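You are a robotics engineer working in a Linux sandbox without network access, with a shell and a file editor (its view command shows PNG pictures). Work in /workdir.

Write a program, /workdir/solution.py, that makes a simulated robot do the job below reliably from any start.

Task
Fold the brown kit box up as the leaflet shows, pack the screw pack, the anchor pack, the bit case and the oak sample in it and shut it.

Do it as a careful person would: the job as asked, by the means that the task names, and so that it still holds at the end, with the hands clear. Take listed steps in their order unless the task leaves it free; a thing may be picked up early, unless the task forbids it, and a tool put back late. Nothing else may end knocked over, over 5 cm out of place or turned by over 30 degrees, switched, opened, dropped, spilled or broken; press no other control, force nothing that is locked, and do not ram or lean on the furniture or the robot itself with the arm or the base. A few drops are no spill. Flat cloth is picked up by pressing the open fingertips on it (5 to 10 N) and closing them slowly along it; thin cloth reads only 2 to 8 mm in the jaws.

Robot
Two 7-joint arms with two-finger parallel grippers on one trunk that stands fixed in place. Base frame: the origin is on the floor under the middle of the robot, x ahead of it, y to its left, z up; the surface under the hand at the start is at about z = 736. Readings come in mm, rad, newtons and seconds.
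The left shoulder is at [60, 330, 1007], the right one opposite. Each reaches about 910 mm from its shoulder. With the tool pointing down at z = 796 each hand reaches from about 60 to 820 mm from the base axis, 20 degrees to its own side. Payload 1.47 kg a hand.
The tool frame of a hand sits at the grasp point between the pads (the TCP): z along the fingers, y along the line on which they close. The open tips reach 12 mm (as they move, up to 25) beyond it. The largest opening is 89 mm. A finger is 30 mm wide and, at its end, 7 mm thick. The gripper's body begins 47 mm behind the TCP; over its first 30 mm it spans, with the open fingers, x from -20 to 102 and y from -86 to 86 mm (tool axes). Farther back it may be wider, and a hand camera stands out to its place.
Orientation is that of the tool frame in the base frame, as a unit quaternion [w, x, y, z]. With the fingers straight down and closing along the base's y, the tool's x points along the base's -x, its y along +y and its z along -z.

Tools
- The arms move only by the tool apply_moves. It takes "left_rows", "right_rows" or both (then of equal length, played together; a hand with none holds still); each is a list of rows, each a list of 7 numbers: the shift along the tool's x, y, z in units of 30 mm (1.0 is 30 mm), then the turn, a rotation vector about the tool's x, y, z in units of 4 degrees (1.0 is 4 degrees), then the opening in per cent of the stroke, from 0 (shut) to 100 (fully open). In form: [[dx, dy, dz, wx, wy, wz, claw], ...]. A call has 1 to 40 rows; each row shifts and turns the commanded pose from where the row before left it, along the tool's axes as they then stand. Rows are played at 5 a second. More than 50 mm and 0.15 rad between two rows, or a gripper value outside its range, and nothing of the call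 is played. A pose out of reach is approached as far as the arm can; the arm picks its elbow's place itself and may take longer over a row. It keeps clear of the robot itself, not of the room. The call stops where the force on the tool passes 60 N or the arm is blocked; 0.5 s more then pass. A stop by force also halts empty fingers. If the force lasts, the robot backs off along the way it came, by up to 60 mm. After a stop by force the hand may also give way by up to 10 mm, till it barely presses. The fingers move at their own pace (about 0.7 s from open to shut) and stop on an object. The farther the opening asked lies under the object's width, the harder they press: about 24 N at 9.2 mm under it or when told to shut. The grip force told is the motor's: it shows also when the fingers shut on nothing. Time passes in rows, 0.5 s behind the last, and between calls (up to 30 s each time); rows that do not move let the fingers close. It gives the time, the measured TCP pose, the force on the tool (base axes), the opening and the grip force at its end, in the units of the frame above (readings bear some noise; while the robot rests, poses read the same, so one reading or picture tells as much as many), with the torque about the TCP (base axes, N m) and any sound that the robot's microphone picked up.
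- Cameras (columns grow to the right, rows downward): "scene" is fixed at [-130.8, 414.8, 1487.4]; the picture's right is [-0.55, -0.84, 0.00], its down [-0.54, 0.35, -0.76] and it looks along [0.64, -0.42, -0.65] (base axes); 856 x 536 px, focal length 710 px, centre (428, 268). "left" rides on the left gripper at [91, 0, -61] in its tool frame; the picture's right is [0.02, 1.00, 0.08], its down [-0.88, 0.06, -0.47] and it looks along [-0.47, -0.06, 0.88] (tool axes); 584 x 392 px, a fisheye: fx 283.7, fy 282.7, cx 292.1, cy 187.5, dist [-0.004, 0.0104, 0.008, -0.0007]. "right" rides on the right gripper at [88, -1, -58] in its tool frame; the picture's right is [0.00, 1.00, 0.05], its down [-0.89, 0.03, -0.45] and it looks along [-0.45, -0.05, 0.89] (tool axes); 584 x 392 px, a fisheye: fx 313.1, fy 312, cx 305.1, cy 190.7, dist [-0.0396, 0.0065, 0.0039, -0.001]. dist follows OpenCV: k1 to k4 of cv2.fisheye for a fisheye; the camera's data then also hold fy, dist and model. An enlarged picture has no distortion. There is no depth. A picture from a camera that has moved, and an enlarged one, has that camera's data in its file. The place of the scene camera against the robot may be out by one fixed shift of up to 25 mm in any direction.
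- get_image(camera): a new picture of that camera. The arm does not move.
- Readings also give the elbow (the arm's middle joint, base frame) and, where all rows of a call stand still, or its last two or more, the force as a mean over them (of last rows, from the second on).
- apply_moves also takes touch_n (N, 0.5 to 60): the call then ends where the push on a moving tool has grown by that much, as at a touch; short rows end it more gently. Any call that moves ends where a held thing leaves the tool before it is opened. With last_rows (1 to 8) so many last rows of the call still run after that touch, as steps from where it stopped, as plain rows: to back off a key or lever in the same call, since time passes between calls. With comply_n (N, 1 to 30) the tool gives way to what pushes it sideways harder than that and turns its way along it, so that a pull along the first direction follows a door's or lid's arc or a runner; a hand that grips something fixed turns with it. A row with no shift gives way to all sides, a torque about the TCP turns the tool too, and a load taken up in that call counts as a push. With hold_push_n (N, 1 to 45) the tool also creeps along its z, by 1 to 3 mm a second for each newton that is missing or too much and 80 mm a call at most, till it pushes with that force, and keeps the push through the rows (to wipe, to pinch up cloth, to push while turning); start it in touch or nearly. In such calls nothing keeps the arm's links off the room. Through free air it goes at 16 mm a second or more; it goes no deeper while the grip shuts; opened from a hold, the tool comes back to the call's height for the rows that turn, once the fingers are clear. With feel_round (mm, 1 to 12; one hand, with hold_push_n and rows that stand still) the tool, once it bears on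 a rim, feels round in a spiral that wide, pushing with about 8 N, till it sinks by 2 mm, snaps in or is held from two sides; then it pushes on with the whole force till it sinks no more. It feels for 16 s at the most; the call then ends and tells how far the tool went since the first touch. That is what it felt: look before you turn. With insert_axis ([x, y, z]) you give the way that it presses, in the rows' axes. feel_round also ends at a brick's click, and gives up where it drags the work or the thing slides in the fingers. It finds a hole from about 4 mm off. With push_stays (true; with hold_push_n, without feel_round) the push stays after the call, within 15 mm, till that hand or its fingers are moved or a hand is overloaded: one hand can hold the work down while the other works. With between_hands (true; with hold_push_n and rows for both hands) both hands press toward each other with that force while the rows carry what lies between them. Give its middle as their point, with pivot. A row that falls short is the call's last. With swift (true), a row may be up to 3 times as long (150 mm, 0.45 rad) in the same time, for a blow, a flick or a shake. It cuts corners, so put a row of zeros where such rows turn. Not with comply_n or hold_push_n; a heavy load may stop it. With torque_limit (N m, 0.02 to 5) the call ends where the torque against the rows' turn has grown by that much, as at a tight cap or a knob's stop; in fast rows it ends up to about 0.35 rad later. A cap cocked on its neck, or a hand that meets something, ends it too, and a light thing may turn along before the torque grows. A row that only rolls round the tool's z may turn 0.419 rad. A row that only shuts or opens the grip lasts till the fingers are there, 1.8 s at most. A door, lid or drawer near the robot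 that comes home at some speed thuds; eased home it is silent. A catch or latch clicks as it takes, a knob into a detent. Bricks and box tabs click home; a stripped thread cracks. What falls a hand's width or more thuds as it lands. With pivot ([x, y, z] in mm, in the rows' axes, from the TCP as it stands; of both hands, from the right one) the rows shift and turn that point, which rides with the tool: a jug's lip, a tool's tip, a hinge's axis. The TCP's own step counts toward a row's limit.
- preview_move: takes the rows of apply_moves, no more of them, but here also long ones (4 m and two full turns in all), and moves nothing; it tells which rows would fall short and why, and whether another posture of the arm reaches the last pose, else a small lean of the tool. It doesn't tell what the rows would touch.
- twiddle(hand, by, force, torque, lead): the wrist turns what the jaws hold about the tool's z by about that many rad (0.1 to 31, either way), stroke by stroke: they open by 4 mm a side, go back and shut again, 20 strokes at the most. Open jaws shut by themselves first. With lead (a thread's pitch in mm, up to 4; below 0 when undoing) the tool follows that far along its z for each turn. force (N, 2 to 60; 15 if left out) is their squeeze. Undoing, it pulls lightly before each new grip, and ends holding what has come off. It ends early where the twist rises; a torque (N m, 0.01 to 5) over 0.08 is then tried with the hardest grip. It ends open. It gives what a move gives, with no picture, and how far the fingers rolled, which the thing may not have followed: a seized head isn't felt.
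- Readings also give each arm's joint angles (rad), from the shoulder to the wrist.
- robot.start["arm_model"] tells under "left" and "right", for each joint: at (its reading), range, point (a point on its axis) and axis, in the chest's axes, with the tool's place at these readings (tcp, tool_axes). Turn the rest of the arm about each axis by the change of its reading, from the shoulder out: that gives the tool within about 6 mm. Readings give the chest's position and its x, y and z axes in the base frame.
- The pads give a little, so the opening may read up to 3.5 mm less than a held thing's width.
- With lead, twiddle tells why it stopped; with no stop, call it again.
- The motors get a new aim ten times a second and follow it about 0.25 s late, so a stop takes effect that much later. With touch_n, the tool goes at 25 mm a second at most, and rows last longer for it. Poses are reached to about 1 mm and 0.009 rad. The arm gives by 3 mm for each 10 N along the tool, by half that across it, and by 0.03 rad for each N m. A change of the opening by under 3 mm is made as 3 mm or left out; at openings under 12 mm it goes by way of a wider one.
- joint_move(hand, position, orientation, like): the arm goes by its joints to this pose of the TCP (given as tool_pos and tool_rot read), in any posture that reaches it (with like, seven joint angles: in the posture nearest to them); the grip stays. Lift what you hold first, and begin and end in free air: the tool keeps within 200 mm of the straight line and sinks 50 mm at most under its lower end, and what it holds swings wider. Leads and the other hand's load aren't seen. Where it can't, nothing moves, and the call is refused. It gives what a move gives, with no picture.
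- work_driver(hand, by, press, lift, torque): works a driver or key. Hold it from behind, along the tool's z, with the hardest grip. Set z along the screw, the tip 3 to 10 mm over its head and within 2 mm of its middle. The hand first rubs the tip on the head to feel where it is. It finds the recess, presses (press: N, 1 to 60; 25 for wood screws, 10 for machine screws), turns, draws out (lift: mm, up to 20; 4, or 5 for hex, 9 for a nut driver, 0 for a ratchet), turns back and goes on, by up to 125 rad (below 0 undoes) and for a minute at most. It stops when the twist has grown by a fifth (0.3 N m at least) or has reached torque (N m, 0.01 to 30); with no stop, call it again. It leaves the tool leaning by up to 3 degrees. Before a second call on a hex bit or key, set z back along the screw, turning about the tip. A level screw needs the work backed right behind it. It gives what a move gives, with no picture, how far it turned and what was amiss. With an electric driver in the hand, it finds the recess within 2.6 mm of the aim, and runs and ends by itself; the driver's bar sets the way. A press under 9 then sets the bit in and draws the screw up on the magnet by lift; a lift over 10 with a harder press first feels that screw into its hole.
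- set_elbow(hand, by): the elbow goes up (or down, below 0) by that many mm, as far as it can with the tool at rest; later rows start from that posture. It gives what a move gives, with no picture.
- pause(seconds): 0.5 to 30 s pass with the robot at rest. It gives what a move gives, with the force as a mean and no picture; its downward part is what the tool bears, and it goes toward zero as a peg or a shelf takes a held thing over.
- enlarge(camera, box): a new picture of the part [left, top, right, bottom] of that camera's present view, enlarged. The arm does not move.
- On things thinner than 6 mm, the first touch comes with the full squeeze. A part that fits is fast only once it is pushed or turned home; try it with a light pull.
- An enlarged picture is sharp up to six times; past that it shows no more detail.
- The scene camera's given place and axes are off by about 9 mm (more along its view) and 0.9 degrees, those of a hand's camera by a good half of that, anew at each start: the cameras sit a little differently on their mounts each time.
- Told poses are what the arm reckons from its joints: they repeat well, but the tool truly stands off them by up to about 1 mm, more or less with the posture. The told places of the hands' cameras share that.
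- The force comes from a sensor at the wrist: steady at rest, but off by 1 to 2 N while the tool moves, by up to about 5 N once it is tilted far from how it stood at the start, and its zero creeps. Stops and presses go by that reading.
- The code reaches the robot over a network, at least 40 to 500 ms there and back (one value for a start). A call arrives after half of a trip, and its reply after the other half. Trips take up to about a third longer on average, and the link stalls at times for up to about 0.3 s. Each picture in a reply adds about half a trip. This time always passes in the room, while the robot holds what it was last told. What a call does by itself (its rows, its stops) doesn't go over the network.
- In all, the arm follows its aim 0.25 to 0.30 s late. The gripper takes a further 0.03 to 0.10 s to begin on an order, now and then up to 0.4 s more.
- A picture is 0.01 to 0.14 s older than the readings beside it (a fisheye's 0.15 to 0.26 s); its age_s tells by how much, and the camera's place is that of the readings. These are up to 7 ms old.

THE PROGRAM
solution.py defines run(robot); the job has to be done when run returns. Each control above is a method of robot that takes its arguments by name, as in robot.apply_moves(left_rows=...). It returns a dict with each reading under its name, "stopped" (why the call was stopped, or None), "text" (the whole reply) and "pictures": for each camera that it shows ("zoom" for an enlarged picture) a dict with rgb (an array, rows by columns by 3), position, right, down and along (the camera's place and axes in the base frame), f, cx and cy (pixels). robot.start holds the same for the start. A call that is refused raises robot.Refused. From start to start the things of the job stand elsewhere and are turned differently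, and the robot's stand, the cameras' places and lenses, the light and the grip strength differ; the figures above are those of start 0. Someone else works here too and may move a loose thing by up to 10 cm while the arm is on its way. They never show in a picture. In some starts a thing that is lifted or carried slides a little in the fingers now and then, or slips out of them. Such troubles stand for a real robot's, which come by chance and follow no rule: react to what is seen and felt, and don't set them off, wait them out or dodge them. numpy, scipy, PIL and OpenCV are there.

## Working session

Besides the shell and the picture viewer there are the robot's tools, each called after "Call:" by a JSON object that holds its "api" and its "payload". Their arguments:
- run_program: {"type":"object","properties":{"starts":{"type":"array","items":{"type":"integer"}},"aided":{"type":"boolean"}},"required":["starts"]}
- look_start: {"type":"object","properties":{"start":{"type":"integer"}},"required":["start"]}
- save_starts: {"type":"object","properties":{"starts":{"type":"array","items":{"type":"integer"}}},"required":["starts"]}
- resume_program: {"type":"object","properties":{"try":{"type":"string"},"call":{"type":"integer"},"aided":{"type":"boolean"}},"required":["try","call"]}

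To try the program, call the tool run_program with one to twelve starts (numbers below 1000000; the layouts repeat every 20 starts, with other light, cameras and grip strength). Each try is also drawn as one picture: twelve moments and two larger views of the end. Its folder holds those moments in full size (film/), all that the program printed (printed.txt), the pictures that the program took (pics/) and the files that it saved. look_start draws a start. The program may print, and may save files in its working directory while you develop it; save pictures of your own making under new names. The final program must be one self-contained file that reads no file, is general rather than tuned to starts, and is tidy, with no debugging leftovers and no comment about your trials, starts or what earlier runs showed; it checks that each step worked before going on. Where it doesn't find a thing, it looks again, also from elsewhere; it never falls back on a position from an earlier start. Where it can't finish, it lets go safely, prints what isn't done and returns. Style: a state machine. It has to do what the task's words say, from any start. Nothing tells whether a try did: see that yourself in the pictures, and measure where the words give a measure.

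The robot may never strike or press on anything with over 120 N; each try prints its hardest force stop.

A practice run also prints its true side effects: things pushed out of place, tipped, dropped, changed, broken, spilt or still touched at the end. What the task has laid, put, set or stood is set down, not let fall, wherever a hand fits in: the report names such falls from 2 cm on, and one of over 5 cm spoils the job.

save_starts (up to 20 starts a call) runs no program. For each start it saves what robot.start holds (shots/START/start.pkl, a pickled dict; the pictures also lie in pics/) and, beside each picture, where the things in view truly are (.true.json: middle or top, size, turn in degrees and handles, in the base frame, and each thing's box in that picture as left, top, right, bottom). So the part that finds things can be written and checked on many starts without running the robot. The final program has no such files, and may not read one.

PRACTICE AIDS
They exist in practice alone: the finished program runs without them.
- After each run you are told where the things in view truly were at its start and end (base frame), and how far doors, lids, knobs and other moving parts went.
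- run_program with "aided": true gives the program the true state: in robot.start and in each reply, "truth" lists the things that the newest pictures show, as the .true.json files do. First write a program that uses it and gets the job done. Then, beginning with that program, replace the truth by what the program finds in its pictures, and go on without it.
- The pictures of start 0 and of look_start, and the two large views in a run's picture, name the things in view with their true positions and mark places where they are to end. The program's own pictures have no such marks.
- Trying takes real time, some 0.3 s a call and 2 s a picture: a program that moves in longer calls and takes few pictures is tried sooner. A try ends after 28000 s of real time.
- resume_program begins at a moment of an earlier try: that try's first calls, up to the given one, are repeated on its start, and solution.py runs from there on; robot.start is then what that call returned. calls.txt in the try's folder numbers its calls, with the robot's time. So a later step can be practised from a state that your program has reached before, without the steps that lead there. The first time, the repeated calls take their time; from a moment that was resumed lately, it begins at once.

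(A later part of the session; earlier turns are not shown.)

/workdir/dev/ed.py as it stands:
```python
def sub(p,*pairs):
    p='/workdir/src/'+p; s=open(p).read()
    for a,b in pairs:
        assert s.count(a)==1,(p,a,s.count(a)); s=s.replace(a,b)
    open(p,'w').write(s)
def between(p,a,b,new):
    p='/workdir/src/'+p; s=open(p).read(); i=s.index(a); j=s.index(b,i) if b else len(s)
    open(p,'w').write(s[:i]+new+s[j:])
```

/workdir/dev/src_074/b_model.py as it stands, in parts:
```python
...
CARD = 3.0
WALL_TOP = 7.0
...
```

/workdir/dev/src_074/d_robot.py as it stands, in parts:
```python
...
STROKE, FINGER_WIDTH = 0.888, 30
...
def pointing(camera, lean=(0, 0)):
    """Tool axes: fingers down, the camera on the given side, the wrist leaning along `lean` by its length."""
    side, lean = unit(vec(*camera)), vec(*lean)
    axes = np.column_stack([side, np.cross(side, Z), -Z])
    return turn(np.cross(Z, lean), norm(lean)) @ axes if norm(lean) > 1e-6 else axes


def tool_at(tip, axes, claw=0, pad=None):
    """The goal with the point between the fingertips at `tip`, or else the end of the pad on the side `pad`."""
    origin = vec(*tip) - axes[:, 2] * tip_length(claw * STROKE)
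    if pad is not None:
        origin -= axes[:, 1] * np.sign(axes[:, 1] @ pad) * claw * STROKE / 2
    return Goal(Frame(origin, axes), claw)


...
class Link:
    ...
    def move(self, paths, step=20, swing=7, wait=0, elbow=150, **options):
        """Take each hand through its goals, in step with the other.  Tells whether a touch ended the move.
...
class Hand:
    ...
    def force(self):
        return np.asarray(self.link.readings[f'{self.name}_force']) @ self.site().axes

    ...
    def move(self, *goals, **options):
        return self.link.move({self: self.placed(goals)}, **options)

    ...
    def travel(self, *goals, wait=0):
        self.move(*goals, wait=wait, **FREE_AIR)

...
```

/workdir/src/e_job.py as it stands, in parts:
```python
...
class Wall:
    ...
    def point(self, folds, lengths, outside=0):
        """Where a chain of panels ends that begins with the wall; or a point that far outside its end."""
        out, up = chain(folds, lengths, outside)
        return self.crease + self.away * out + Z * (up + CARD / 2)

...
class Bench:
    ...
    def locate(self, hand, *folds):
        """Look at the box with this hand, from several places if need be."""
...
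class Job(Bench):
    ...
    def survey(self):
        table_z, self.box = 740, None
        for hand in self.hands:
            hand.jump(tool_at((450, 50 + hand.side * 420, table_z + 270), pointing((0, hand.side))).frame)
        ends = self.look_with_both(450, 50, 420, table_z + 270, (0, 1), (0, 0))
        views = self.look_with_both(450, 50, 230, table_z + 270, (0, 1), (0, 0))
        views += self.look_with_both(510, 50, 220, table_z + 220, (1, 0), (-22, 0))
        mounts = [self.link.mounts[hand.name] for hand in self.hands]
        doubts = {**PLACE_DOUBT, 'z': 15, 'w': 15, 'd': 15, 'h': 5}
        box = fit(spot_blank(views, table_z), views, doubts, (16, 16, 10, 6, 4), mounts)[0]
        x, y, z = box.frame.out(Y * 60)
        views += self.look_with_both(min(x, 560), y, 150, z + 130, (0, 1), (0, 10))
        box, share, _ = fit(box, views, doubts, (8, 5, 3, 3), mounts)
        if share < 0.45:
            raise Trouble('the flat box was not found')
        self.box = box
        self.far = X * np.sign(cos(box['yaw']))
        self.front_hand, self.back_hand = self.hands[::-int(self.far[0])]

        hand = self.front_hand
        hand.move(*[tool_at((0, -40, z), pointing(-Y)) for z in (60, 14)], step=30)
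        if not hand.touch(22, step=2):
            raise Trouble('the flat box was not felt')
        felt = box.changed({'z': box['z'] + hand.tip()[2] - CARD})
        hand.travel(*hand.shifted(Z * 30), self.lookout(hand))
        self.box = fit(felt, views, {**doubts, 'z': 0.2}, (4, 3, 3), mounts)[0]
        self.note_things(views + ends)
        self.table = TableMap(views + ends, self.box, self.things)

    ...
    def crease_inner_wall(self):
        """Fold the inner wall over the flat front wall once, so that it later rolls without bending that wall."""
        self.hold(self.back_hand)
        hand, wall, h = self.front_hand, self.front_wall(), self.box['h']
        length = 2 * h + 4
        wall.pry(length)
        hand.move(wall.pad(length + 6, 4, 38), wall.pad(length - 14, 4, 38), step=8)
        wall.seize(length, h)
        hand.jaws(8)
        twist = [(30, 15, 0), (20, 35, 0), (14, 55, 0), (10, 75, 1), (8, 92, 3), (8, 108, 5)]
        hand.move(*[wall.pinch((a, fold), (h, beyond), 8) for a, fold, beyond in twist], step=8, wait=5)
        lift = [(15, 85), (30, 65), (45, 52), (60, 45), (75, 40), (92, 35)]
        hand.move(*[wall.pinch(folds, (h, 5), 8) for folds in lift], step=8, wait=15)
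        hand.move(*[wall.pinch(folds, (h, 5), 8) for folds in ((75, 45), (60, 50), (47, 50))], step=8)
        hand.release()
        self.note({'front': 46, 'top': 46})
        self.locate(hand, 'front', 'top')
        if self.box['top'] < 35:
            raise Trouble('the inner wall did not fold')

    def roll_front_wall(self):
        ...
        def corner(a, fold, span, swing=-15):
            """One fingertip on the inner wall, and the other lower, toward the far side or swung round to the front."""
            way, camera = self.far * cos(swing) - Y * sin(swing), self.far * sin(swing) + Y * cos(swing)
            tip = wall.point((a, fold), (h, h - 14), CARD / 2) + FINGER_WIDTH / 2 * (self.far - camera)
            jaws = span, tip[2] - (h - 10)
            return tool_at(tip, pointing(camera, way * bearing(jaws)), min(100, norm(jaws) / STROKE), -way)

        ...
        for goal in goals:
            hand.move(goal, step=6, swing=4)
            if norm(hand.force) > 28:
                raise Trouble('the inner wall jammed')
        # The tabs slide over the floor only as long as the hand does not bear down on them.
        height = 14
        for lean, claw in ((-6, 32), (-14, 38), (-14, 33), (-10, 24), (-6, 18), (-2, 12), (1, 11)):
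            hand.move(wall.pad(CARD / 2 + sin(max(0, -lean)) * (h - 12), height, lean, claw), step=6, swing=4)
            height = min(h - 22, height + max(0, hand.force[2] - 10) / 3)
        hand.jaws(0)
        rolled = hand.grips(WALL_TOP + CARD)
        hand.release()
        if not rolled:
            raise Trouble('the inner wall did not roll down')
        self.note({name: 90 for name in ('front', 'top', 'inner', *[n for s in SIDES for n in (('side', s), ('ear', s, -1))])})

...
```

Call:
{"api": "resume_program", "payload": {"try": "074_start300", "call": 243, "aided": true}}

```text
start 300: the program ran to its end; ended at 593 s after 47 calls; force stops 0; side effects: kit box is still touched; kit box right side is still touched; picture: runs/075_start300/film.png
truly, at the start (base frame, mm): brown kit box middle [477.0, 32.0, 738.0], turned 141.0 degrees; screw pack middle [778.0, -273.0, 745.0], turned 60.0 degrees; brown kit box inside top [476.0, 31.0, 739.0], turned 141.0 degrees; anchor pack middle [453.0, 421.0, 746.0], turned -161.0 degrees; bit case middle [550.0, 312.0, 746.0], turned 163.0 degrees; oak sample middle [588.0, -276.0, 745.0], turned -9.0 degrees; brown kit box right front ear middle [442.0, 198.0, 738.0], turned to -0.0 degrees (shut 90.0, open 0.0); brown kit box inner wall middle [582.0, 160.0, 738.0], turned to -0.0 degrees (shut 90.0, open 0.0); brown kit box wall top middle [563.0, 137.0, 738.0], turned to -0.0 degrees (shut 90.0, open 0.0); brown kit box front wall middle [544.0, 114.0, 738.0], turned to -0.0 degrees (shut 90.0, open 0.0); brown kit box right side middle [374.0, 116.0, 738.0], turned to 0.0 degrees (shut 90.0, open 0.0); brown kit box left back ear middle [513.0, -134.0, 738.0], turned to 0.0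 degrees (shut 90.0, open 0.0); brown kit box left lid wing middle [439.0, -208.0, 738.0], turned to 0.0 degrees (shut 90.0, open 0.0); brown kit box back wall middle [410.0, -50.0, 738.0], turned to -0.0 degrees (shut 90.0, open 0.0); brown kit box lid middle [346.0, -127.0, 738.0], turned to -0.0 degrees (shut 90.0, open 0.0); brown kit box left side middle [580.0, -53.0, 738.0], turned to 0.0 degrees (shut 90.0, open 0.0)
truly, at the end (base frame, mm): brown kit box middle [450.0, 26.0, 738.0], turned -179.0 degrees; screw pack middle [778.0, -273.0, 745.0], turned 60.0 degrees; brown kit box inside top [450.0, 24.0, 740.0], turned -179.0 degrees; bit case middle [550.0, 312.0, 746.0], turned 163.0 degrees; oak sample middle [852.0, -511.0, 745.0], turned 120.0 degrees; brown kit box right side middle [344.0, 24.0, 765.0], turned to 89.8 degrees (shut 90.0, open 0.0); brown kit box wall top middle [449.0, 102.0, 792.0], turned to 88.0 degrees (shut 90.0, open 0.0); brown kit box right back ear middle [374.0, -51.0, 765.0], turned to 89.3 degrees (shut 90.0, open 0.0); brown kit box inner wall middle [449.0, 98.0, 766.0], turned to 91.2 degrees (shut 90.0, open 0.0); brown kit box front wall middle [449.0, 105.0, 765.0], turned to 89.5 degrees (shut 90.0, open 0.0); brown kit box left front ear middle [525.0, 103.0, 765.0], turned to 89.6 degrees (shut 90.0, open 0.0); brown kit box back wall middle [452.0, -80.0, 738.0], turned to 0.1 degrees (shut 90.0, open 0.0); brown kit box left side middle [557.0, 28.0, 765.0], turned to 89.2 degrees (shut 90.0, open 0.0); brown kit box left back ear middle [529.0, -49.0, 765.0], turned to 88.9 degrees (shut 90.0, open 0.0); brown kit box right lid wing middle [331.0, -186.0, 738.0], turned to 0.7 degrees (shut 90.0, open 0.0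); brown kit box lid middle [453.0, -180.0, 738.0], turned to -0.0 degrees (shut 90.0, open 0.0)
truly, parts that move: brown kit box right front ear turns from 90 (shut) to 0 (open) degrees: -0 at the start, -0.1 to 149.7 on the way, 89.6 at the end; brown kit box inner wall turns from 90 (shut) to 0 (open) degrees: -0 at the start, -0.7 to 104.1 on the way, 91.2 at the end; brown kit box wall top turns from 90 (shut) to 0 (open) degrees: -0 at the start, -1 to 98.5 on the way, 88 at the end; brown kit box front wall turns from 90 (shut) to 0 (open) degrees: -0 at the start, -0 to 90.5 on the way, 89.5 at the end; brown kit box right side turns from 90 (shut) to 0 (open) degrees: 0 at the start, 0 to 134.1 on the way, 89.8 at the end; brown kit box left back ear turns from 90 (shut) to 0 (open) degrees: 0 at the start, -1.1 to 157.2 on the way, 88.9 at the end; brown kit box left lid wing turns from 90 (shut) to 0 (open) degrees: 0 at the start, 0 to 0 on the way, 0 at the end; brown kit box back wall turns from 90 (shut) to 0 (open) degrees: -0 at the start, -0 to 0.8 on the way, 0.1 at the end
```

```bash
cd /workdir && tail -20 runs/075_start300/log.txt | cut -c1-150; dev/b retry from=074_start300:roll_front_wall2:roll_front_wall stop=raise_back_wall
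```

```text
274 roll_front_wall:33 F [-35.4 -69. 19.6] f[2 3 7] w23 iw=60 lfe=90 E[0 1 -1]0 
275 roll_front_wall:39 F [-36.8 -70. 14.8] f[1 3 9] w30 E[0 0 -1]0 
276 roll_front_wall:39 F [-36.7 -69. 13.8] f[4 6 15] w40 iw=62 E[0 0 -1]0 
277 roll_front_wall:39 F [-37. -71.5 16.6] f[3 10 21] w33 E[0 0 -1]0 
278 roll_front_wall:39 F [-36.6 -78.4 16. ] f[1 10 16] w27 iw=87 wt=80 E[0 -3 -1]0 
279 roll_front_wall:39 F [-34.8 -82.1 15. ] f[0 7 6] w19 iw=104 ls=88 wt=70 E[-1 -5 -1]1 
280 roll_front_wall:39 F [-33.8 -80.4 15.4] f[-1 2 0] w11 iw=102 wt=78 E[2 -3 -1]1 t1 
281 roll_front_wall:39 F [-35.4 -77.5 20.9] f[0 2 -3] w11 E[1 -1 -1]0 t3 
282 roll_front_wall:39 F [-36.5 -75.4 21.8] f[0 1 -2] w10 E[0 0 -1]0 t3 
283 roll_front_wall:39 F [-36.3 -75.1 21.3] f[0 1 -2] w10 iw=100 E[0 0 -1]0 t3 
284 roll_front_wall:41 F [-35.2 -75.3 21.1] f[0 2 0] w10 wt=80 E[1 1 -1]0 t2 REM heard: click, click
285 release:2 F [-36. -75.7 21.9] f[0 0 0] w33 E[1 3 -1]-1 t1 
286 draw_back:1 F [-35.8 -77.2 92.2] f[0 0 1] w33 E[1 4 -1]-1 
== lock_tabs call 286 t 586 E[1 4 -1]-1 fw=90 iw=100 lbe=89 lfe=90 ls=88 rbe=89 rfe=89 rs=90 wt=80
287 lock_tabs:3 F [-0.4 -71.7 65.3] f[0 0 1] w0 E[2 3 -1]-1 
288 lock_tabs:4 F [-0. -71.8 57.4] f[0 0 0] w0 E[1 4 -1]-1 
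289 lock_tabs:6 F [-0.7 -69.9 56. ] f[7 -3 22] w0 iw=92 wt=88 E[1 4 -1]-1 
290 lock_tabs:7 F [0.4 -71.5 90.3] f[0 0 1] w0 E[1 4 -1]-1 
== raise_back_wall call 290 t 593 E[1 4 -1]-1 fw=90 iw=92 lbe=89 lfe=90 ls=88 rbe=89 rfe=89 rs=90 wt=88
== END call 290 t 593 E[1 4 -1]-1 fw=90 iw=92 lbe=89 lfe=90 ls=88 rbe=89 rfe=89 rs=90 wt=88
resume runs/074_start300 call 283
```

```bash
cd /workdir && cat > /tmp/e3.py <<'EOF'
exec(open('dev/ed.py').read())
sub('e_job.py',("height = min(h - 22, height + max(0, hand.force[2] - 10) / 3)","height = np.clip(height + (hand.force[2] - 10) / 3, 14, h - 22)"),
("tip = wall.point((a, fold), (h, h - 14), CARD / 2) + FINGER_WIDTH / 2 * (self.far - camera)",
 "tip = wall.point((a, max(fold, self.box['top'])), (h, h - 14), CARD / 2) + FINGER_WIDTH / 2 * (self.far - camera)"))
EOF
python3 /tmp/e3.py; grep -n "max(fold\|np.clip(height" src/e_job.py; dev/b from=074_start300:roll_front_wall2:roll_front_wall stop=raise_back_wall
```

```text
388:            tip = wall.point((a, max(fold, self.box['top'])), (h, h - 14), CARD / 2) + FINGER_WIDTH / 2 * (self.far - camera)
414:            height = np.clip(height + (hand.force[2] - 10) / 3, 14, h - 22)
resume runs/074_start300 call 283
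```

Call:
{"api": "resume_program", "payload": {"try": "074_start300", "call": 283, "aided": true}}

```text
start 300: the program ran to its end; ended at 665 s after 48 calls; force stops 0; side effects: kit box is still touched; kit box right side is still touched; picture: runs/076_start300/film.png
truly, at the start (base frame, mm): brown kit box middle [477.0, 32.0, 738.0], turned 141.0 degrees; screw pack middle [778.0, -273.0, 745.0], turned 60.0 degrees; brown kit box inside top [476.0, 31.0, 739.0], turned 141.0 degrees; anchor pack middle [453.0, 421.0, 746.0], turned -161.0 degrees; bit case middle [550.0, 312.0, 746.0], turned 163.0 degrees; oak sample middle [588.0, -276.0, 745.0], turned -9.0 degrees; brown kit box right front ear middle [442.0, 198.0, 738.0], turned to -0.0 degrees (shut 90.0, open 0.0); brown kit box inner wall middle [582.0, 160.0, 738.0], turned to -0.0 degrees (shut 90.0, open 0.0); brown kit box wall top middle [563.0, 137.0, 738.0], turned to -0.0 degrees (shut 90.0, open 0.0); brown kit box front wall middle [544.0, 114.0, 738.0], turned to -0.0 degrees (shut 90.0, open 0.0); brown kit box right side middle [374.0, 116.0, 738.0], turned to 0.0 degrees (shut 90.0, open 0.0); brown kit box left back ear middle [513.0, -134.0, 738.0], turned to 0.0 degrees (shut 90.0, open 0.0); brown kit box left lid wing middle [439.0, -208.0, 738.0], turned to 0.0 degrees (shut 90.0, open 0.0); brown kit box back wall middle [410.0, -50.0, 738.0], turned to -0.0 degrees (shut 90.0, open 0.0); brown kit box lid middle [346.0, -127.0, 738.0], turned to -0.0 degrees (shut 90.0, open 0.0); brown kit box left side middle [580.0, -53.0, 738.0], turned to 0.0 degrees (shut 90.0, open 0.0)
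truly, at the end (base frame, mm): brown kit box middle [447.0, 25.0, 738.0], turned -178.0 degrees; screw pack middle [778.0, -273.0, 745.0], turned 60.0 degrees; brown kit box inside top [447.0, 23.0, 740.0], turned -178.0 degrees; bit case middle [550.0, 312.0, 746.0], turned 163.0 degrees; oak sample middle [852.0, -511.0, 745.0], turned 120.0 degrees; brown kit box right side middle [341.0, 22.0, 765.0], turned to 90.1 degrees (shut 90.0, open 0.0); brown kit box wall top middle [445.0, 101.0, 792.0], turned to 79.9 degrees (shut 90.0, open 0.0); brown kit box right back ear middle [373.0, -53.0, 765.0], turned to 89.1 degrees (shut 90.0, open 0.0); brown kit box inner wall middle [445.0, 97.0, 767.0], turned to 99.2 degrees (shut 90.0, open 0.0); brown kit box front wall middle [445.0, 104.0, 765.0], turned to 89.6 degrees (shut 90.0, open 0.0); brown kit box left front ear middle [522.0, 103.0, 766.0], turned to 89.6 degrees (shut 90.0, open 0.0); brown kit box back wall middle [450.0, -81.0, 738.0], turned to 0.1 degrees (shut 90.0, open 0.0); brown kit box left side middle [554.0, 28.0, 765.0], turned to 88.8 degrees (shut 90.0, open 0.0); brown kit box left back ear middle [527.0, -49.0, 765.0], turned to 88.3 degrees (shut 90.0, open 0.0); brown kit box right lid wing middle [331.0, -188.0, 738.0], turned to 1.3 degrees (shut 90.0, open 0.0); brown kit box lid middle [453.0, -181.0, 738.0], turned to 0.0 degrees (shut 90.0, open 0.0)
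truly, parts that move: brown kit box right front ear turns from 90 (shut) to 0 (open) degrees: -0 at the start, -0 to 90.2 on the way, 89.6 at the end; brown kit box inner wall turns from 90 (shut) to 0 (open) degrees: -0 at the start, -0.1 to 114.4 on the way, 99.2 at the end; brown kit box wall top turns from 90 (shut) to 0 (open) degrees: -0 at the start, -0 to 98.6 on the way, 79.9 at the end; brown kit box front wall turns from 90 (shut) to 0 (open) degrees: -0 at the start, -0 to 90.5 on the way, 89.6 at the end; brown kit box right side turns from 90 (shut) to 0 (open) degrees: 0 at the start, 0 to 91.6 on the way, 90.1 at the end; brown kit box left back ear turns from 90 (shut) to 0 (open) degrees: 0 at the start, 0 to 89.2 on the way, 88.3 at the end; brown kit box left lid wing turns from 90 (shut) to 0 (open) degrees: 0 at the start, 0 to 0 on the way, 0 at the end; brown kit box back wall turns from 90 (shut) to 0 (open) degrees: -0 at the start, -0 to 0.2 on the way, 0.1 at the end
```

```bash
cd /workdir && cat runs/076_start300/log.txt | cut -c1-130 | tail -42
```

```text
293 roll_front_wall:25 F [0.8 -124.6 150.1] f[0 0 0] w0 E[1 7 -1]0 
294 roll_front_wall:25 F [-38.6 -113.2 126.2] f[0 0 0] w36 E[2 7 -1]0 
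295 roll_front_wall:25 F [-79. -102.5 108.2] f[0 1 0] w70 E[3 7 -1]0 
296 roll_front_wall:25 F [-93.7 -98.2 54. ] f[0 0 0] w82 E[3 7 -1]0 
297 roll_front_wall:27 F [-92.7 -72.7 54.7] f[-1 0 2] w82 fw=54 lfe=82 E[3 8 -1]0 
298 roll_front_wall:33 F [-83.2 -74.2 53.4] f[-1 0 0] w62 fw=52 iw=48 lfe=85 ls=86 wt=60 E[3 7 -1]0 
299 roll_front_wall:33 F [-83.2 -57.1 51.7] f[0 0 2] w61 fw=60 iw=50 lfe=87 ls=88 wt=63 E[3 8 -1]-1 
300 roll_front_wall:33 F [-84.4 -47.6 51.4] f[2 -3 9] w59 fw=68 lfe=92 ls=90 wt=66 E[2 9 -1]-1 
301 roll_front_wall:33 F [-84.8 -47.1 51.7] f[1 -6 17] w60 E[2 9 -1]-1 
302 roll_front_wall:33 F [-79.4 -49. 42.8] f[7 0 11] w70 lfe=94 E[-1 12 -1]-2 
303 roll_front_wall:33 F [-81.5 -69.3 46.7] f[1 0 5] w80 fw=63 lfe=88 E[0 10 -1]-1 
304 roll_front_wall:33 F [-70.9 -78. 47.2] f[-6 0 3] w80 E[4 4 -1]1 
305 roll_front_wall:33 F [-44.1 -69. 46.6] f[-2 1 2] w57 fw=79 iw=55 ls=88 rfe=89 wt=62 E[5 5 -1]1 
306 roll_front_wall:33 F [-45.5 -69.8 47.3] f[2 2 2] w58 fw=77 E[3 5 -1]0 
307 roll_front_wall:33 F [-37.1 -62.5 47.6] f[0 0 2] w48 fw=75 iw=52 E[2 7 -1]0 
308 roll_front_wall:33 F [-36.2 -55.8 47.7] f[0 -2 2] w56 fw=73 iw=47 ls=85 wt=58 E[1 8 -1]-1 
309 roll_front_wall:33 F [-35.9 -53.9 37.4] f[0 1 3] w56 fw=75 iw=56 ls=88 E[1 8 -1]-1 
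310 roll_front_wall:33 F [-35.8 -55. 32.5] f[2 3 6] w54 iw=64 ls=90 E[1 7 -1]0 
311 roll_front_wall:33 F [-36. -55.7 30.9] f[4 7 12] w46 fw=80 iw=88 wt=39 E[1 6 -1]0 
312 roll_front_wall:33 F [-36.4 -60.7 24.4] f[3 11 9] w38 el48 fw=86 iw=114 wt=23 E[0 3 -1]1 
313 roll_front_wall:33 F [-34.8 -74.5 12.9] f[0 3 -2] w29 el50 fw=89 iw=97 lfe=90 rs=92 wt=72 E[1 3 -1]1 t2 
314 roll_front_wall:33 F [-36.1 -69.4 20.1] f[0 3 -1] w22 el47 iw=95 E[2 3 -1]1 t2 
315 roll_front_wall:39 F [-36.6 -71.4 13.1] f[0 2 0] w30 el61 iw=89 rs=90 wt=78 E[3 5 -1]1 
316 roll_front_wall:39 F [-37.2 -73. 12.7] f[0 3 5] w33 el75 E[3 5 -1]1 
317 roll_front_wall:39 F [-36.4 -73. 12.3] f[0 6 6] w30 el73 ls=88 E[3 4 -1]1 
318 roll_front_wall:39 F [-35.5 -76. 11.4] f[-1 3 -1] w22 el69 iw=102 wt=71 E[3 2 -1]2 
319 roll_front_wall:39 F [-35.6 -75.9 11.3] f[0 4 -1] w22 el69 E[3 2 -1]1 
320 roll_front_wall:39 F [-35.6 -76.3 12.8] f[-1 3 -1] w15 el63 iw=109 wt=69 E[3 2 -1]1 t1 
321 roll_front_wall:39 F [-35.6 -76.2 13.3] f[0 4 0] w15 el63 E[3 2 -1]1 t1 
322 roll_front_wall:39 F [-35.5 -74.7 13. ] f[1 5 0] w12 el59 E[3 2 -1]1 t1 
323 roll_front_wall:39 F [-35.9 -74.7 13.9] f[-1 3 0] w10 el56 wt=71 E[3 2 -1]1 t2 
324 roll_front_wall:39 F [-35.3 -73.6 13.7] f[0 5 2] w10 el55 E[4 2 0]1 t2 
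325 roll_front_wall:41 F [-35.3 -73.8 13.6] f[0 6 1] w10 el55 E[4 2 -1]1 t2 
326 release:2 F [-34.8 -72.9 13.2] f[0 0 0] w34 el56 iw=106 wt=73 E[2 8 -1]0 
327 draw_back:1 F [-35.3 -78.4 84.7] f[0 0 0] w34 E[3 8 -1]0 
== lock_tabs call 327 t 658 E[3 8 -1]0 fw=89 iw=106 lbe=89 lfe=90 ls=88 rbe=89 rfe=89 rs=90 wt=73
328 lock_tabs:3 F [-1. -71.2 65. ] f[0 0 0] w0 E[3 8 -1]0 
329 lock_tabs:4 F [0. -71.2 57. ] f[2 1 5] w0 iw=101 wt=78 E[3 9 -1]0 
330 lock_tabs:6 F [-0.9 -69.6 55.8] f[8 -5 22] w0 iw=99 wt=80 E[3 9 -1]-1 REM heard: click, click
331 lock_tabs:7 F [0.3 -70.9 90.2] f[0 0 0] w0 E[3 8 -1]0 
== raise_back_wall call 331 t 664 E[3 8 -1]0 fw=89 iw=99 lbe=89 lfe=90 ls=88 rbe=89 rfe=89 rs=90 wt=80
== END call 331 t 664 E[3 8 -1]0 fw=89 iw=99 lbe=89 lfe=90 ls=88 rbe=89 rfe=89 rs=90 wt=80
```

```bash
cd /workdir; awk '/== pack_bit/{n++} /== pack_oak/{n=0} n>=1' runs/074_start307/log.txt | grep -E 'seen|!!|close_in|thud|==|lower|bit\[' | cut -c1-150 | head -60; for d in runs/069_* runs/070_* runs/074_*; do grep '== END' $d/log.txt | grep -oE '(iw|wt)=[0-9]+' | tr '\n' ' '; done
```

```text
== pack_bit call 379 t 729 E[0 0 0]0 bw=39 fw=90 iw=91 lbe=89 lf=44 lfe=90 lid=0 llw=93 ls=89 rbe=89 rfe=89 rlw=93 rs=90 wt=88
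 seen bit 114x28 c0.9 e[0 0]0
383 close_in:16 B [-342.3 284.4 68.4] f[0 0 1] w89 E[0 0 0]0 
 seen bit 114x28 c0.9 e[0 0]0
385 close_in:19 B [-345.7 284.5 60.4] f[0 0 1] w54 E[0 0 0]0 
386 close_in:20 B [-358. 289.8 11.5] f[0 0 1] w54 E[0 0 0]0 
387 close_in:22 B [-358.7 289.8 8.7] f[1 0 4] w29 E[0 0 0]0 
388 draw_back:1 B [-345.4 284.8 56.8] f[0 0 0] w0 E[0 0 0]0 bit[-339 305 14]-18/90 
!! TROUBLE pack_bit the bit case slipped from the fingers
== pack_bit call 391 t 750 E[0 0 0]0 bw=39 fw=90 iw=91 lbe=89 lf=44 lfe=90 lid=0 llw=93 ls=89 rbe=89 rfe=89 rlw=93 rs=90 wt=88
 seen oak 70x44 c0.7 e[-1 -2]-4; bit 118x26 c0.4 e[7 3]-1
 seen 
 seen oak 71x44 c0.8 e[0 -1]-4; bit 118x26 c0.4 e[7 4]-1
 seen 
 seen oak 70x44 c0.7 e[-1 0]-4; bit 116x26 c0.4 e[6 3]-1
 seen 
 seen oak 70x44 c0.8 e[-1 -1]-5; bit 118x27 c0.4 e[7 4]-1
 seen bit 120x25 c0.5 e[-2 1]0
434 close_in:16 B [-322.4 298. 68.5] f[0 0 0] w89 el63 E[0 0 0]0 
 seen 
 seen oak 70x44 c0.7 e[0 -1]-4; bit 118x27 c0.4 e[7 3]0
 seen 
!! TROUBLE pack_bit the bit case could not be gripped
== pack_bit call 448 t 860 E[0 0 0]0 bw=39 fw=90 iw=91 lbe=89 lf=44 lfe=90 lid=0 llw=93 ls=89 rbe=89 rfe=89 rlw=93 rs=90 wt=88
 seen oak 70x44 c0.6 e[0 -1]-4; bit 118x27 c0.5 e[7 4]-1
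 seen 
 seen oak 70x44 c0.8 e[0 0]-4; bit 117x27 c0.5 e[7 4]-1
 seen bit 120x25 c0.6 e[-2 1]0
472 close_in:16 B [-321.8 297.5 68.6] f[0 0 0] w89 el51 E[0 0 0]0 
 seen bit 104x30 c0.4 e[-14 5]-2
474 close_in:19 B [-313.5 292.8 60. ] f[0 0 0] w53 el50 E[0 0 0]0 
475 close_in:20 B [-327. 296.2 10.2] f[0 0 1] w53 el49 E[0 0 0]0 
476 close_in:22 B [-327.5 296.6 7. ] f[0 0 0] w17 el49 E[0 0 0]0 bit[-340 300 14]-16/90 
477 draw_back:1 B [-314.8 292.8 56. ] f[0 0 0] w17 el48 E[0 0 0]0 bit[-327 296 63]-16/90 
478 cruise:11 B [-287.5 291.6 57.8] f[0 0 0] w17 el46 E[0 0 0]0 bit[-300 295 65]-16/89 
479 lower:5 B [-286.8 292.4 36. ] f[0 0 0] w17 el47 E[0 0 0]0 bit[-299 296 43]-16/89 
480 lower:7 B [-286.4 292.2 6.9] f[0 0 1] w17 el51 E[0 0 0]0 bit[-299 296 14]-16/90 
481 lower:13 B [-286.8 292.4 7.2] f[0 0 3] w17 el51 E[0 0 0]0 
 seen 
 seen oak 70x44 c0.7 e[0 -2]-5; bit 118x27 c0.5 e[7 4]0
 seen bit 120x26 c0.6 e[-4 3]1
495 close_in:16 B [-296.1 292.4 69. ] f[0 0 0] w89 el65 E[0 0 0]0 
 seen bit 126x28 c0.5 e[-7 3]-1
497 close_in:19 B [-293.7 290.1 59.2] f[0 0 0] w53 el67 E[0 0 0]0 
498 close_in:20 B [-292.8 291.6 8.6] f[0 0 0] w53 el68 E[0 0 0]0 
499 close_in:22 B [-292.8 291.6 5.5] f[0 0 0] w17 el68 E[0 0 0]0 bit[-300 293 14]-15/90 
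500 draw_back:1 B [-292.9 291.7 55.7] f[0 0 0] w17 el64 E[0 0 0]0 bit[-300 294 64]-15/90 
501 cruise:11 B [-0.2 -0.4 145.6] f[0 0 0] w17 E[0 0 0]0 bit[-7 -1 154]0/90 
504 pack:20 B [-2.4 53. 75. ] f[0 0 0] w17 E[1 1 0]0 bit[-9 53 83]0/90 
505 lower:5 B [-4.2 51.8 35.4] f[0 0 0] w17 E[1 1 0]0 bit[-11 52 44]0/90 
506 lower:7 B [-2.5 53.1 8.4] f[-1 0 0] w17 E[1 1 0]0 bit[-9 53 17]0/90 
507 lower:13 B [-3. 52.8 8.5] f[0 0 3] w17 E[1 1 0]0 
iw=92 wt=88 iw=89 wt=90 iw=90 wt=91 iw=90 wt=90 iw=91 wt=90 iw=90 wt=89 iw=92 wt=87 iw=91 wt=90 iw=92 wt=89 iw=90 wt=90 iw=91 wt=87 iw=91 wt=88 iw=90 wt=89 iw=92 wt=89 iw=90 wt=89 iw=89 wt=90 iw=90 wt=91 iw=92 wt=88 iw=90 wt=89 iw=91 wt=90 iw=45 wt=57 iw=92 wt=89 iw=90 wt=91 iw=89 wt=90 iw=91 wt=88 iw=91 wt=88 iw=92 wt=89 iw=92 wt=89 iw=89 wt=92 
```

```bash
cd /workdir && grep -l 'leant' runs/06[4-9]_*/log.txt runs/07*/log.txt; grep -B4 -A3 'leant' runs/074_start307/log.txt | cut -c1-260; grep -A8 '== crease_inner' runs/074_start307/log.txt | grep fit | cut -c1-80
```

```text
runs/074_start307/log.txt
218 crease_inner_wall:8 F [-0.2 -115.1 31. ] f[-1 -1 -2] w8 fw=35 iw=2 E[-2 1 0]1 
219 crease_inner_wall:10 F [0.2 -124.4 13.1] f[2 -4 6] w4 fw=15 iw=10 wt=59 E[-2 1 0]1 
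220 crease_inner_wall:10 F [-0.2 -123.7 15.6] f[1 -6 7] w4 wt=91 E[-2 1 0]1 
221 crease_inner_wall:12 F [-0.6 -84.9 48.7] f[-1 -4 2] w3 fw=82 iw=-1 lfe=87 ls=74 rfe=87 wt=39 E[-2 1 0]1 
222 crease_inner_wall:12 F [-0.7 -75. 49. ] f[-2 -3 -1] w3 fw=93 lfe=102 rfe=102 wt=36 E[-3 1 0]1 REM the left wrist leant on something, up to 7 N
223 crease_inner_wall:13 F [0.1 -106.5 40.5] f[-3 2 -3] w3 fw=53 lfe=76 rfe=78 wt=43 E[-2 1 0]1 REM the left wrist leant on something, up to 4 N
224 release:2 F [0.6 -106.5 40.4] f[0 0 0] w27 fw=50 E[-2 1 0]1 
225 draw_back:1 F [1.9 -99.4 109.8] f[0 0 0] w27 E[-2 1 0]1 
226 locate:2 get_image E[-2 1 0]1 
```

```bash
cd /workdir && cat > /tmp/e4.py <<'EOF'
exec(open('dev/ed.py').read())
sub('e_job.py',("(75, 40), (92, 35)]","(75, 40), (90, 33)]"),
("""        hand = self.front_hand
        hand.move(*[tool_at((0, WALL_TOP - d / 2, h + z), pointing(self.far)) for z in (35, 12)])
""","""        hand = self.front_hand
        self.locate(hand)
        hand.travel(*[tool_at((0, WALL_TOP - d / 2, h + z), pointing(self.far)) for z in (60, 12)])
"""))
EOF
python3 /tmp/e4.py; cat src/a_base.py; sed -n '1,/^class Box/p' src/b_model.py; sed -n '/^class Outline/,/^class TopView/p' src/c_vision.py; awk 'length>120{print FILENAME":"FNR": "length}' src/*.py | wc -l
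```

```text
"""Fold the kit box, pack the four things in it and shut it.

Lengths are in mm, angles in degrees and forces in N.  The box frame lies on the table under the middle of
the box's floor, with X across the box, Y from the front wall toward the lid and Z up.
"""
import copy
import re
from collections import Counter, namedtuple
from contextlib import suppress
from functools import partial
from itertools import product

import cv2
import numpy as np
from scipy.spatial.transform import Rotation

X, Y, Z = np.eye(3)


def sin(a):
    return np.sin(np.radians(a))


def cos(a):
    return np.cos(np.radians(a))


def bearing(v):
    return float(np.degrees(np.arctan2(v[1], v[0])))


def wrap(a, period=360):
    return (a + period / 2) % period - period / 2


def vec(*v):
    return np.array([*v, 0, 0][:3], float)


def norm(v):
    return float(np.linalg.norm(v))


def unit(v):
    return np.asarray(v, float) / norm(v)


def turn(axis, angle):
    return cv2.Rodrigues(unit(axis) * np.radians(angle))[0]


class Frame:
    """An origin and three axes (the columns of a matrix)."""

    def __init__(self, origin=(0, 0, 0), axes=None):
        self.origin = np.asarray(origin, float)
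        self.axes = np.eye(3) if axes is None else axes

    def out(self, points):
        return np.asarray(points, float) @ self.axes.T + self.origin

    def into(self, points):
        return (np.asarray(points, float) - self.origin) @ self.axes

    def __mul__(self, inner):
        return Frame(self.out(inner.origin), self.axes @ inner.axes)

    def inverse(self):
        return Frame(-self.origin @ self.axes, self.axes.T)


def about(point, axis, angle):
    """The turn about a line, as a frame."""
    axes = turn(axis, angle)
    return Frame(point - axes @ point, axes)


class Trouble(Exception):
    """A step did not have its effect."""


# ---------------------------------------------------------------- shapes

CARD = 3.0
WALL_TOP = 7.0
SIDES = (1, -1)


def blank_panels(w, d, h):
    """name -> (parent, a point of its crease, direction away from the crease, corners), all in the flat blank."""
    def both_sides(*half):
        return [*half, *[(-x, y) for x, y in half[::-1]]]

    a, b, lid = w / 2, d / 2, d - 10
    top, inner, back = -b - h, -b - h - WALL_TOP, b + h
    flap, wing, foot = h - 9, h - 8.5, inner - h + 3
    tab = [(x * w, foot - y) for x, y in ((0.19, 0), (0.2, 3.3), (0.36, 3.3), (0.37, 0))]
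    panels = {
        'floor': (None, (0, 0), Y, both_sides((a, -b), (a, b))),
        'front': ('floor', (0, -b), -Y, both_sides((a + 1.5, top), (a + 1.5, -b))),
        'top': ('front', (0, top), -Y, both_sides((a - 2, inner), (a - 2, top))),
        'inner': ('top', (0, inner), -Y, both_sides(*tab, (a - 5, foot), (a - 2.5, inner))),
        'back': ('floor', (0, b), Y, both_sides((a, b), (a, back))),
        'lid': ('back', (0, back), Y, both_sides((a - 4.5, back), (a - 4.5, back + lid))),
        'flap': ('lid', (0, back + lid), Y, both_sides((a - 9, back + lid), (a - 21, back + lid + flap))),
    }
    for s in SIDES:
        def mirrored(*corners):
            return [(s * x, y) for x, y in corners]

        panels['side', s] = ('floor', (s * a, 0), s * X, mirrored((a, 3 - b), (a + h, 3 - b), (a + h, b - 3), (a, b - 3)))
        for e, length in ((-1, 0.2 * w + 19), (1, h + 7)):
            ear = ((3, 0), (h - 2, 0), (h - 2, length - 21), (h - 12, length), (3, length))
            panels['ear', s, e] = (('side', s), (0, e * (b - 3)), e * Y,
                                   mirrored(*[(a + x, e * (b - 3 + y)) for x, y in ear]))
        edge = ((5, 0), (8, 0.2), (14, 0.425), (30, 0.75), (52, 1), (lid - 21, 1), (lid - 7, 0))
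        panels['wing', s] = ('lid', (s * (a - 4.5), 0), s * X, mirrored(*[(a - 4.5 + x * wing, back + y) for y, x in edge]))
    return panels


class Shape:
    """Flat panels whose place and size are given by named values.  `hue` is the colour axis that sets it off."""
    thickness, hue = CARD, vec(1, 0, -1)

    def __init__(self, values):
        self.values = dict(values)

    def __getitem__(self, name):
        return self.values.get(name, 0.0)

    def changed(self, values):
        other = copy.copy(self)
        other.values = {**self.values, **values}
        return other

    @property
    def frame(self):
        return Frame((self['x'], self['y'], self['z']), turn(Z, self['yaw']))

    def panels(self):
        """name -> (the panel's frame in the room, its corners on its middle plane in that frame)."""
        raise NotImplementedError

    def edges(self):
        """Start, end and half thickness (as a vector) of every edge of every panel, in the room."""
        rows = []
        for frame, corners in self.panels().values():
            points = frame.out(corners)
            rows += [(p, points[i - 1], frame.axes[:, 2] * self.thickness / 2) for i, p in enumerate(points)]
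        return np.array(rows)

    def rim(self):
        """Points along all edges, in the room."""
        edges = self.edges()
        return np.vstack([edges[:, 0] + t * (edges[:, 1] - edges[:, 0]) for t in np.arange(0, 1, 0.2)])

    def gap(self, points):
        """How far the points lie outside the rectangle that it stands on, seen from above."""
        beyond = np.abs(self.frame.into(points)[..., :2]) - np.array(self.size[:2]) / 2
        return np.linalg.norm(np.maximum(beyond, 0), axis=-1) + np.minimum(beyond.max(axis=-1), 0)

    def faces(self):
        return [frame.out(corners + Z * self.thickness * z) for frame, corners in self.panels().values()
                for z in (-0.5, 0, 0.5)]


class Box(Shape):
class Outline:
    """Points on a shape's expected outline in one view, each paired with the edge found near it."""

    def __init__(self, view, shape, search):
        self.view = view
        edges = shape.edges()
        lengths = np.linalg.norm(edges[:, 1] - edges[:, 0], axis=1)
        spots = [(i, (k + 1) / (n + 1)) for i, n in enumerate((lengths / 6 - 0.5).astype(int)) for k in range(n)]
        index, along = np.array([i for i, _ in spots]), np.array([t for _, t in spots])
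        mask = view.cover(shape.faces())

        middle = edge_points(edges, index, along, 0 * along)
        pixels = view.project(middle)
        normal = (view.project(edge_points(edges, index, along + 0.01, 0 * along)) - pixels)[:, ::-1] * (1, -1)
        normal /= np.linalg.norm(normal, axis=1, keepdims=True) + 1e-9

        def across(image, offsets):
            return sample(image, pixels[:, None] + normal[:, None] * np.asarray(offsets, float)[None, :, None])

        normal[across(mask, [5])[:, 0] > across(mask, [-5])[:, 0]] *= -1
        face = np.sign(np.sum((view.project(edge_points(edges, index, along, 0 * along + 1)) - pixels) * normal, axis=1))
        # The cut edge of card that lies on the table is dark, so there only the top face's edge shows.
        face[(edges[index, 2, 2] > 0.45 * CARD) & (middle[:, 2] < shape['z'] + 2 * CARD)] = 1
        pixels = view.project(edge_points(edges, index, along, face))
        usable = view.shows(pixels, 6) & across(mask, [-2, -4]).all(1) & ~across(mask, [4, 6, 8]).any(1)
        within, without = across(view.light, [-4, 4]).T
        usable &= (np.maximum(within, without) > DARK) & (without > 0.4 * within)
        self.expected = int(usable.sum())

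        offsets = np.arange(-search - 4, search + 4.1, 0.5)
        level = view.level(shape)
        profile = across(level, offsets)
        sums = np.cumsum(profile, axis=1)
        inner, outer = (sums[:, 7:-9] - sums[:, 1:-15]) / 6, (sums[:, 15:-1] - sums[:, 9:-7]) / 6
        best = np.argmax(inner - outer - 0.1 * np.abs(offsets[8:-8]) / search, axis=1)
        rows = np.arange(len(best))
        usable &= (inner[rows, best] > 0.5) & ((inner - outer)[rows, best] > 0.25)
        light = across(view.light, offsets)
        usable &= light[rows, best + 16] > 0.4 * light[rows, best]

        near = best[:, None] + np.arange(1, 14)
        colours = across(view.rgb, offsets)[rows[:, None], near]
        change = np.maximum(np.diff(np.linalg.norm(colours - colours[:, :1], axis=2), axis=1), 1e-3) ** 3
        shift = np.sum(change * (offsets[near[:, 1:]] - 0.25), axis=1) / change.sum(axis=1)
        self.spots = index[usable], along[usable], face[usable]
        self.normal = normal[usable]
        self.found = (pixels + normal * shift[:, None])[usable]

    def misses(self, edges):
        return np.sum((self.view.project(edge_points(edges, *self.spots)) - self.found) * self.normal, axis=1)


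MOUNT_DOUBT = np.array([0.01, 0.01, 0.01, 4, 4, 8])


def fit(shape, views, doubts, searches, mounts=()):
    """Adjust the values named in `doubts` (and the given camera mounts, in place) to the edges in the views.

    Returns the shape, the share of the expected outline that fits, and how uncertain each value still is."""
    names = list(doubts)
    prior = np.array([shape[n] for n in names] + [0] * 6 * len(mounts))
    doubt = np.array([doubts[n] for n in names] + list(MOUNT_DOUBT) * len(mounts), float)
    state = np.concatenate([prior[:len(names)], *mounts])

    def adopt(values):
        for i, mount in enumerate(mounts):
            mount[:] = values[len(names) + 6 * i:][:6]
        return shape.changed(dict(zip(names, values)))

    def misses(values):
        edges = adopt(values).edges()
        return np.concatenate([outline.misses(edges) for outline in outlines])

    for search in searches:
        outlines = [Outline(view, adopt(state), search) for view in views]
        miss = misses(state)
        slope = np.column_stack([(misses(state + nudge) - miss) / 0.01 for nudge in np.diag(doubt) * 0.01])
        step = np.zeros(len(state))
        for scale in (search, search / 2, search / 4, search / 4):
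            weight = 1 / (1 + ((miss + slope @ step) / scale) ** 2) ** 2 / max(1, search / 3) ** 2
            stiffness = slope.T @ (slope * weight[:, None]) + np.eye(len(state))
            step = np.linalg.solve(stiffness, (prior - state) / doubt - slope.T @ (weight * miss))
        state = state + step * doubt
    share = np.sum(np.abs(misses(state)) < 1.5) / max(1, sum(outline.expected for outline in outlines))
    spread = np.sqrt(np.diag(np.linalg.inv(stiffness))) * doubt
    return adopt(state), share, dict(zip(names, spread))


def overlap_with(views, shape):
    """A function that tells how well a shape like this one covers what has its hue in the views."""
    gains = [(view.level(shape) - 0.6) * (view.light > DARK) for view in views]
    return lambda other: sum(float(gain[view.cover(other.faces()) > 0].sum()) for view, gain in zip(views, gains))


def climb(shape, views, steps):
    """Change the named values, in ever smaller steps, for as long as the shape covers more of its hue."""
    overlap = overlap_with(views, shape)
    best = overlap(shape)
    for scale in (1, 1, 1, 1, 0.5, 0.5, 0.25, 0.25):
        for name, step in steps.items():
            for other in [shape.changed({name: shape[name] + way * step * scale}) for way in SIDES]:
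                score = overlap(other)
                if score > best + 10:
                    shape, best = other, score
    return shape


class TopView:
28
```

```bash
cd /workdir; awk 'length>120{print FILENAME":"FNR":"$0}' src/*.py | sed 's/^src\///'
```

```text
b_model.py:30:        panels['side', s] = ('floor', (s * a, 0), s * X, mirrored((a, 3 - b), (a + h, 3 - b), (a + h, b - 3), (a, b - 3)))
b_model.py:36:        panels['wing', s] = ('lid', (s * (a - 4.5), 0), s * X, mirrored(*[(a - 4.5 + x * wing, back + y) for y, x in edge]))
c_vision.py:106:        face = np.sign(np.sum((view.project(edge_points(edges, index, along, 0 * along + 1)) - pixels) * normal, axis=1))
c_vision.py:229:            usual = np.average(table, axis=0, weights=nearness * (np.exp(-np.sum((table - usual) ** 2, axis=1) / 0.005) + 1e-9))
c_vision.py:259:    """The two edges of a block's top that cross this frame's x about `size` apart: their middle, distance and clarity."""
c_vision.py:299:    spots = np.array(list(product(np.linspace(-0.35, 0.35, 5), np.linspace(-0.3, 0.3, 4), [1]))) * (box['w'], box['d'], CARD)
c_vision.py:311:    tint -= np.dstack([cv2.medianBlur(np.uint8(part * 500 + 128), 31) - 128.0 for part in np.moveaxis(gloss, 2, 0)]) / 500
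c_vision.py:354:        large = [i for i in range(1, len(stats)) if stats[i, cv2.CC_STAT_AREA] > 600 and grid.place(middles[i])[0] > 400]
d_robot.py:90:            reply = self.call('apply_moves', **{f'{hand.name}_rows': rows[hand][first:end].tolist() for hand in paths}, **options)
d_robot.py:219:        """How much more the arm could stretch or fold, with the TCP at these places and the fingers along these ways."""
d_robot.py:250:    cost = 3 * (travel > 0) + travel / 100 + ((places[:, 2] - straight) / 7) ** 2 + ((places[:, 1] + 60 * cos(straight)) / 120) ** 2
d_robot.py:273:# The hand's pose in a thing's frame before and after the pads have turned the thing square, and the opening to come with.
e_job.py:227:        """Press the floor of the box on the table with this hand's open fingers, braced by a shift against a coming push."""
e_job.py:290:        self.drag(Needs([(hand, wall.pad(h + 16, 80))], [(edge, y, 50) for y in (-50, 0)], [(edge + away[0] * 10, -30, 25)]))
e_job.py:324:            tip = crease + radius * along + normal * (CARD / 2 + np.abs(normal) @ (5, 14, 0)) + Z * (z + 7 * max(0, sin(a)))
e_job.py:336:                hand.move(*[behind(s, a) for a in (*range(-20, 60, 20), *range(60, angle, 15), angle)], step=15, wait=wait)
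e_job.py:375:        """Bring the front wall up and the inner wall over the ears, with both side walls held upright; then tuck it in."""
e_job.py:388:            tip = wall.point((a, max(fold, self.box['top'])), (h, h - 14), CARD / 2) + FINGER_WIDTH / 2 * (self.far - camera)
e_job.py:403:        goals += [corner(91, 89, span, swing) for span, swing in ((66, 0), (77, 25), (77, 45), (h + 3, 70), (h - 6, 90))]
e_job.py:420:        self.note({name: 90 for name in ('front', 'top', 'inner', *[n for s in SIDES for n in (('side', s), ('ear', s, -1))])})
e_job.py:471:            return against(crease, along, normal, pointing(-Y, (s * lean_out, -lean_own)), radius, max(h - 9, radius + 1))
e_job.py:531:        self.slide(Needs([(each, over_far_side) for each in self.hands], [(x * w / 2, d / 2 + 190, 40) for x in (-1, 0, 1)],
e_job.py:536:        hand.move(*[wall.pinch(folds, lengths) for folds in ((44, 8, 25), (40, 7, 50), (36, 6, 70), (33, 5, 88))], step=8, wait=3)
e_job.py:611:        """Lower the load to a place (in the box's frame) until it rests, and let go.  Shifts dodge what is in the way."""
e_job.py:641:        screws, anchors, bits, oak = [(known[n]['length'], known[n]['width']) if n in known else THINGS[n][:2] for n in THINGS]
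e_job.py:673:        """One hand swings the lid over; the other first backs the box up and then leads the flap in behind the front wall."""
e_job.py:697:        back.move(behind(30, 0, 0, 12), behind(41, 8, 0, 8), behind(60, 15, 20, 7), behind(78, 30, 50, 5), behind(88, 45, 70, 3))
e_job.py:699:        front.move(backstop(45, 40), tool_at((0, -d / 2 - 45, h + 120), pointing(self.far, -Y * 45)), on_flap(55, 43, 11, 20), step=30)
```

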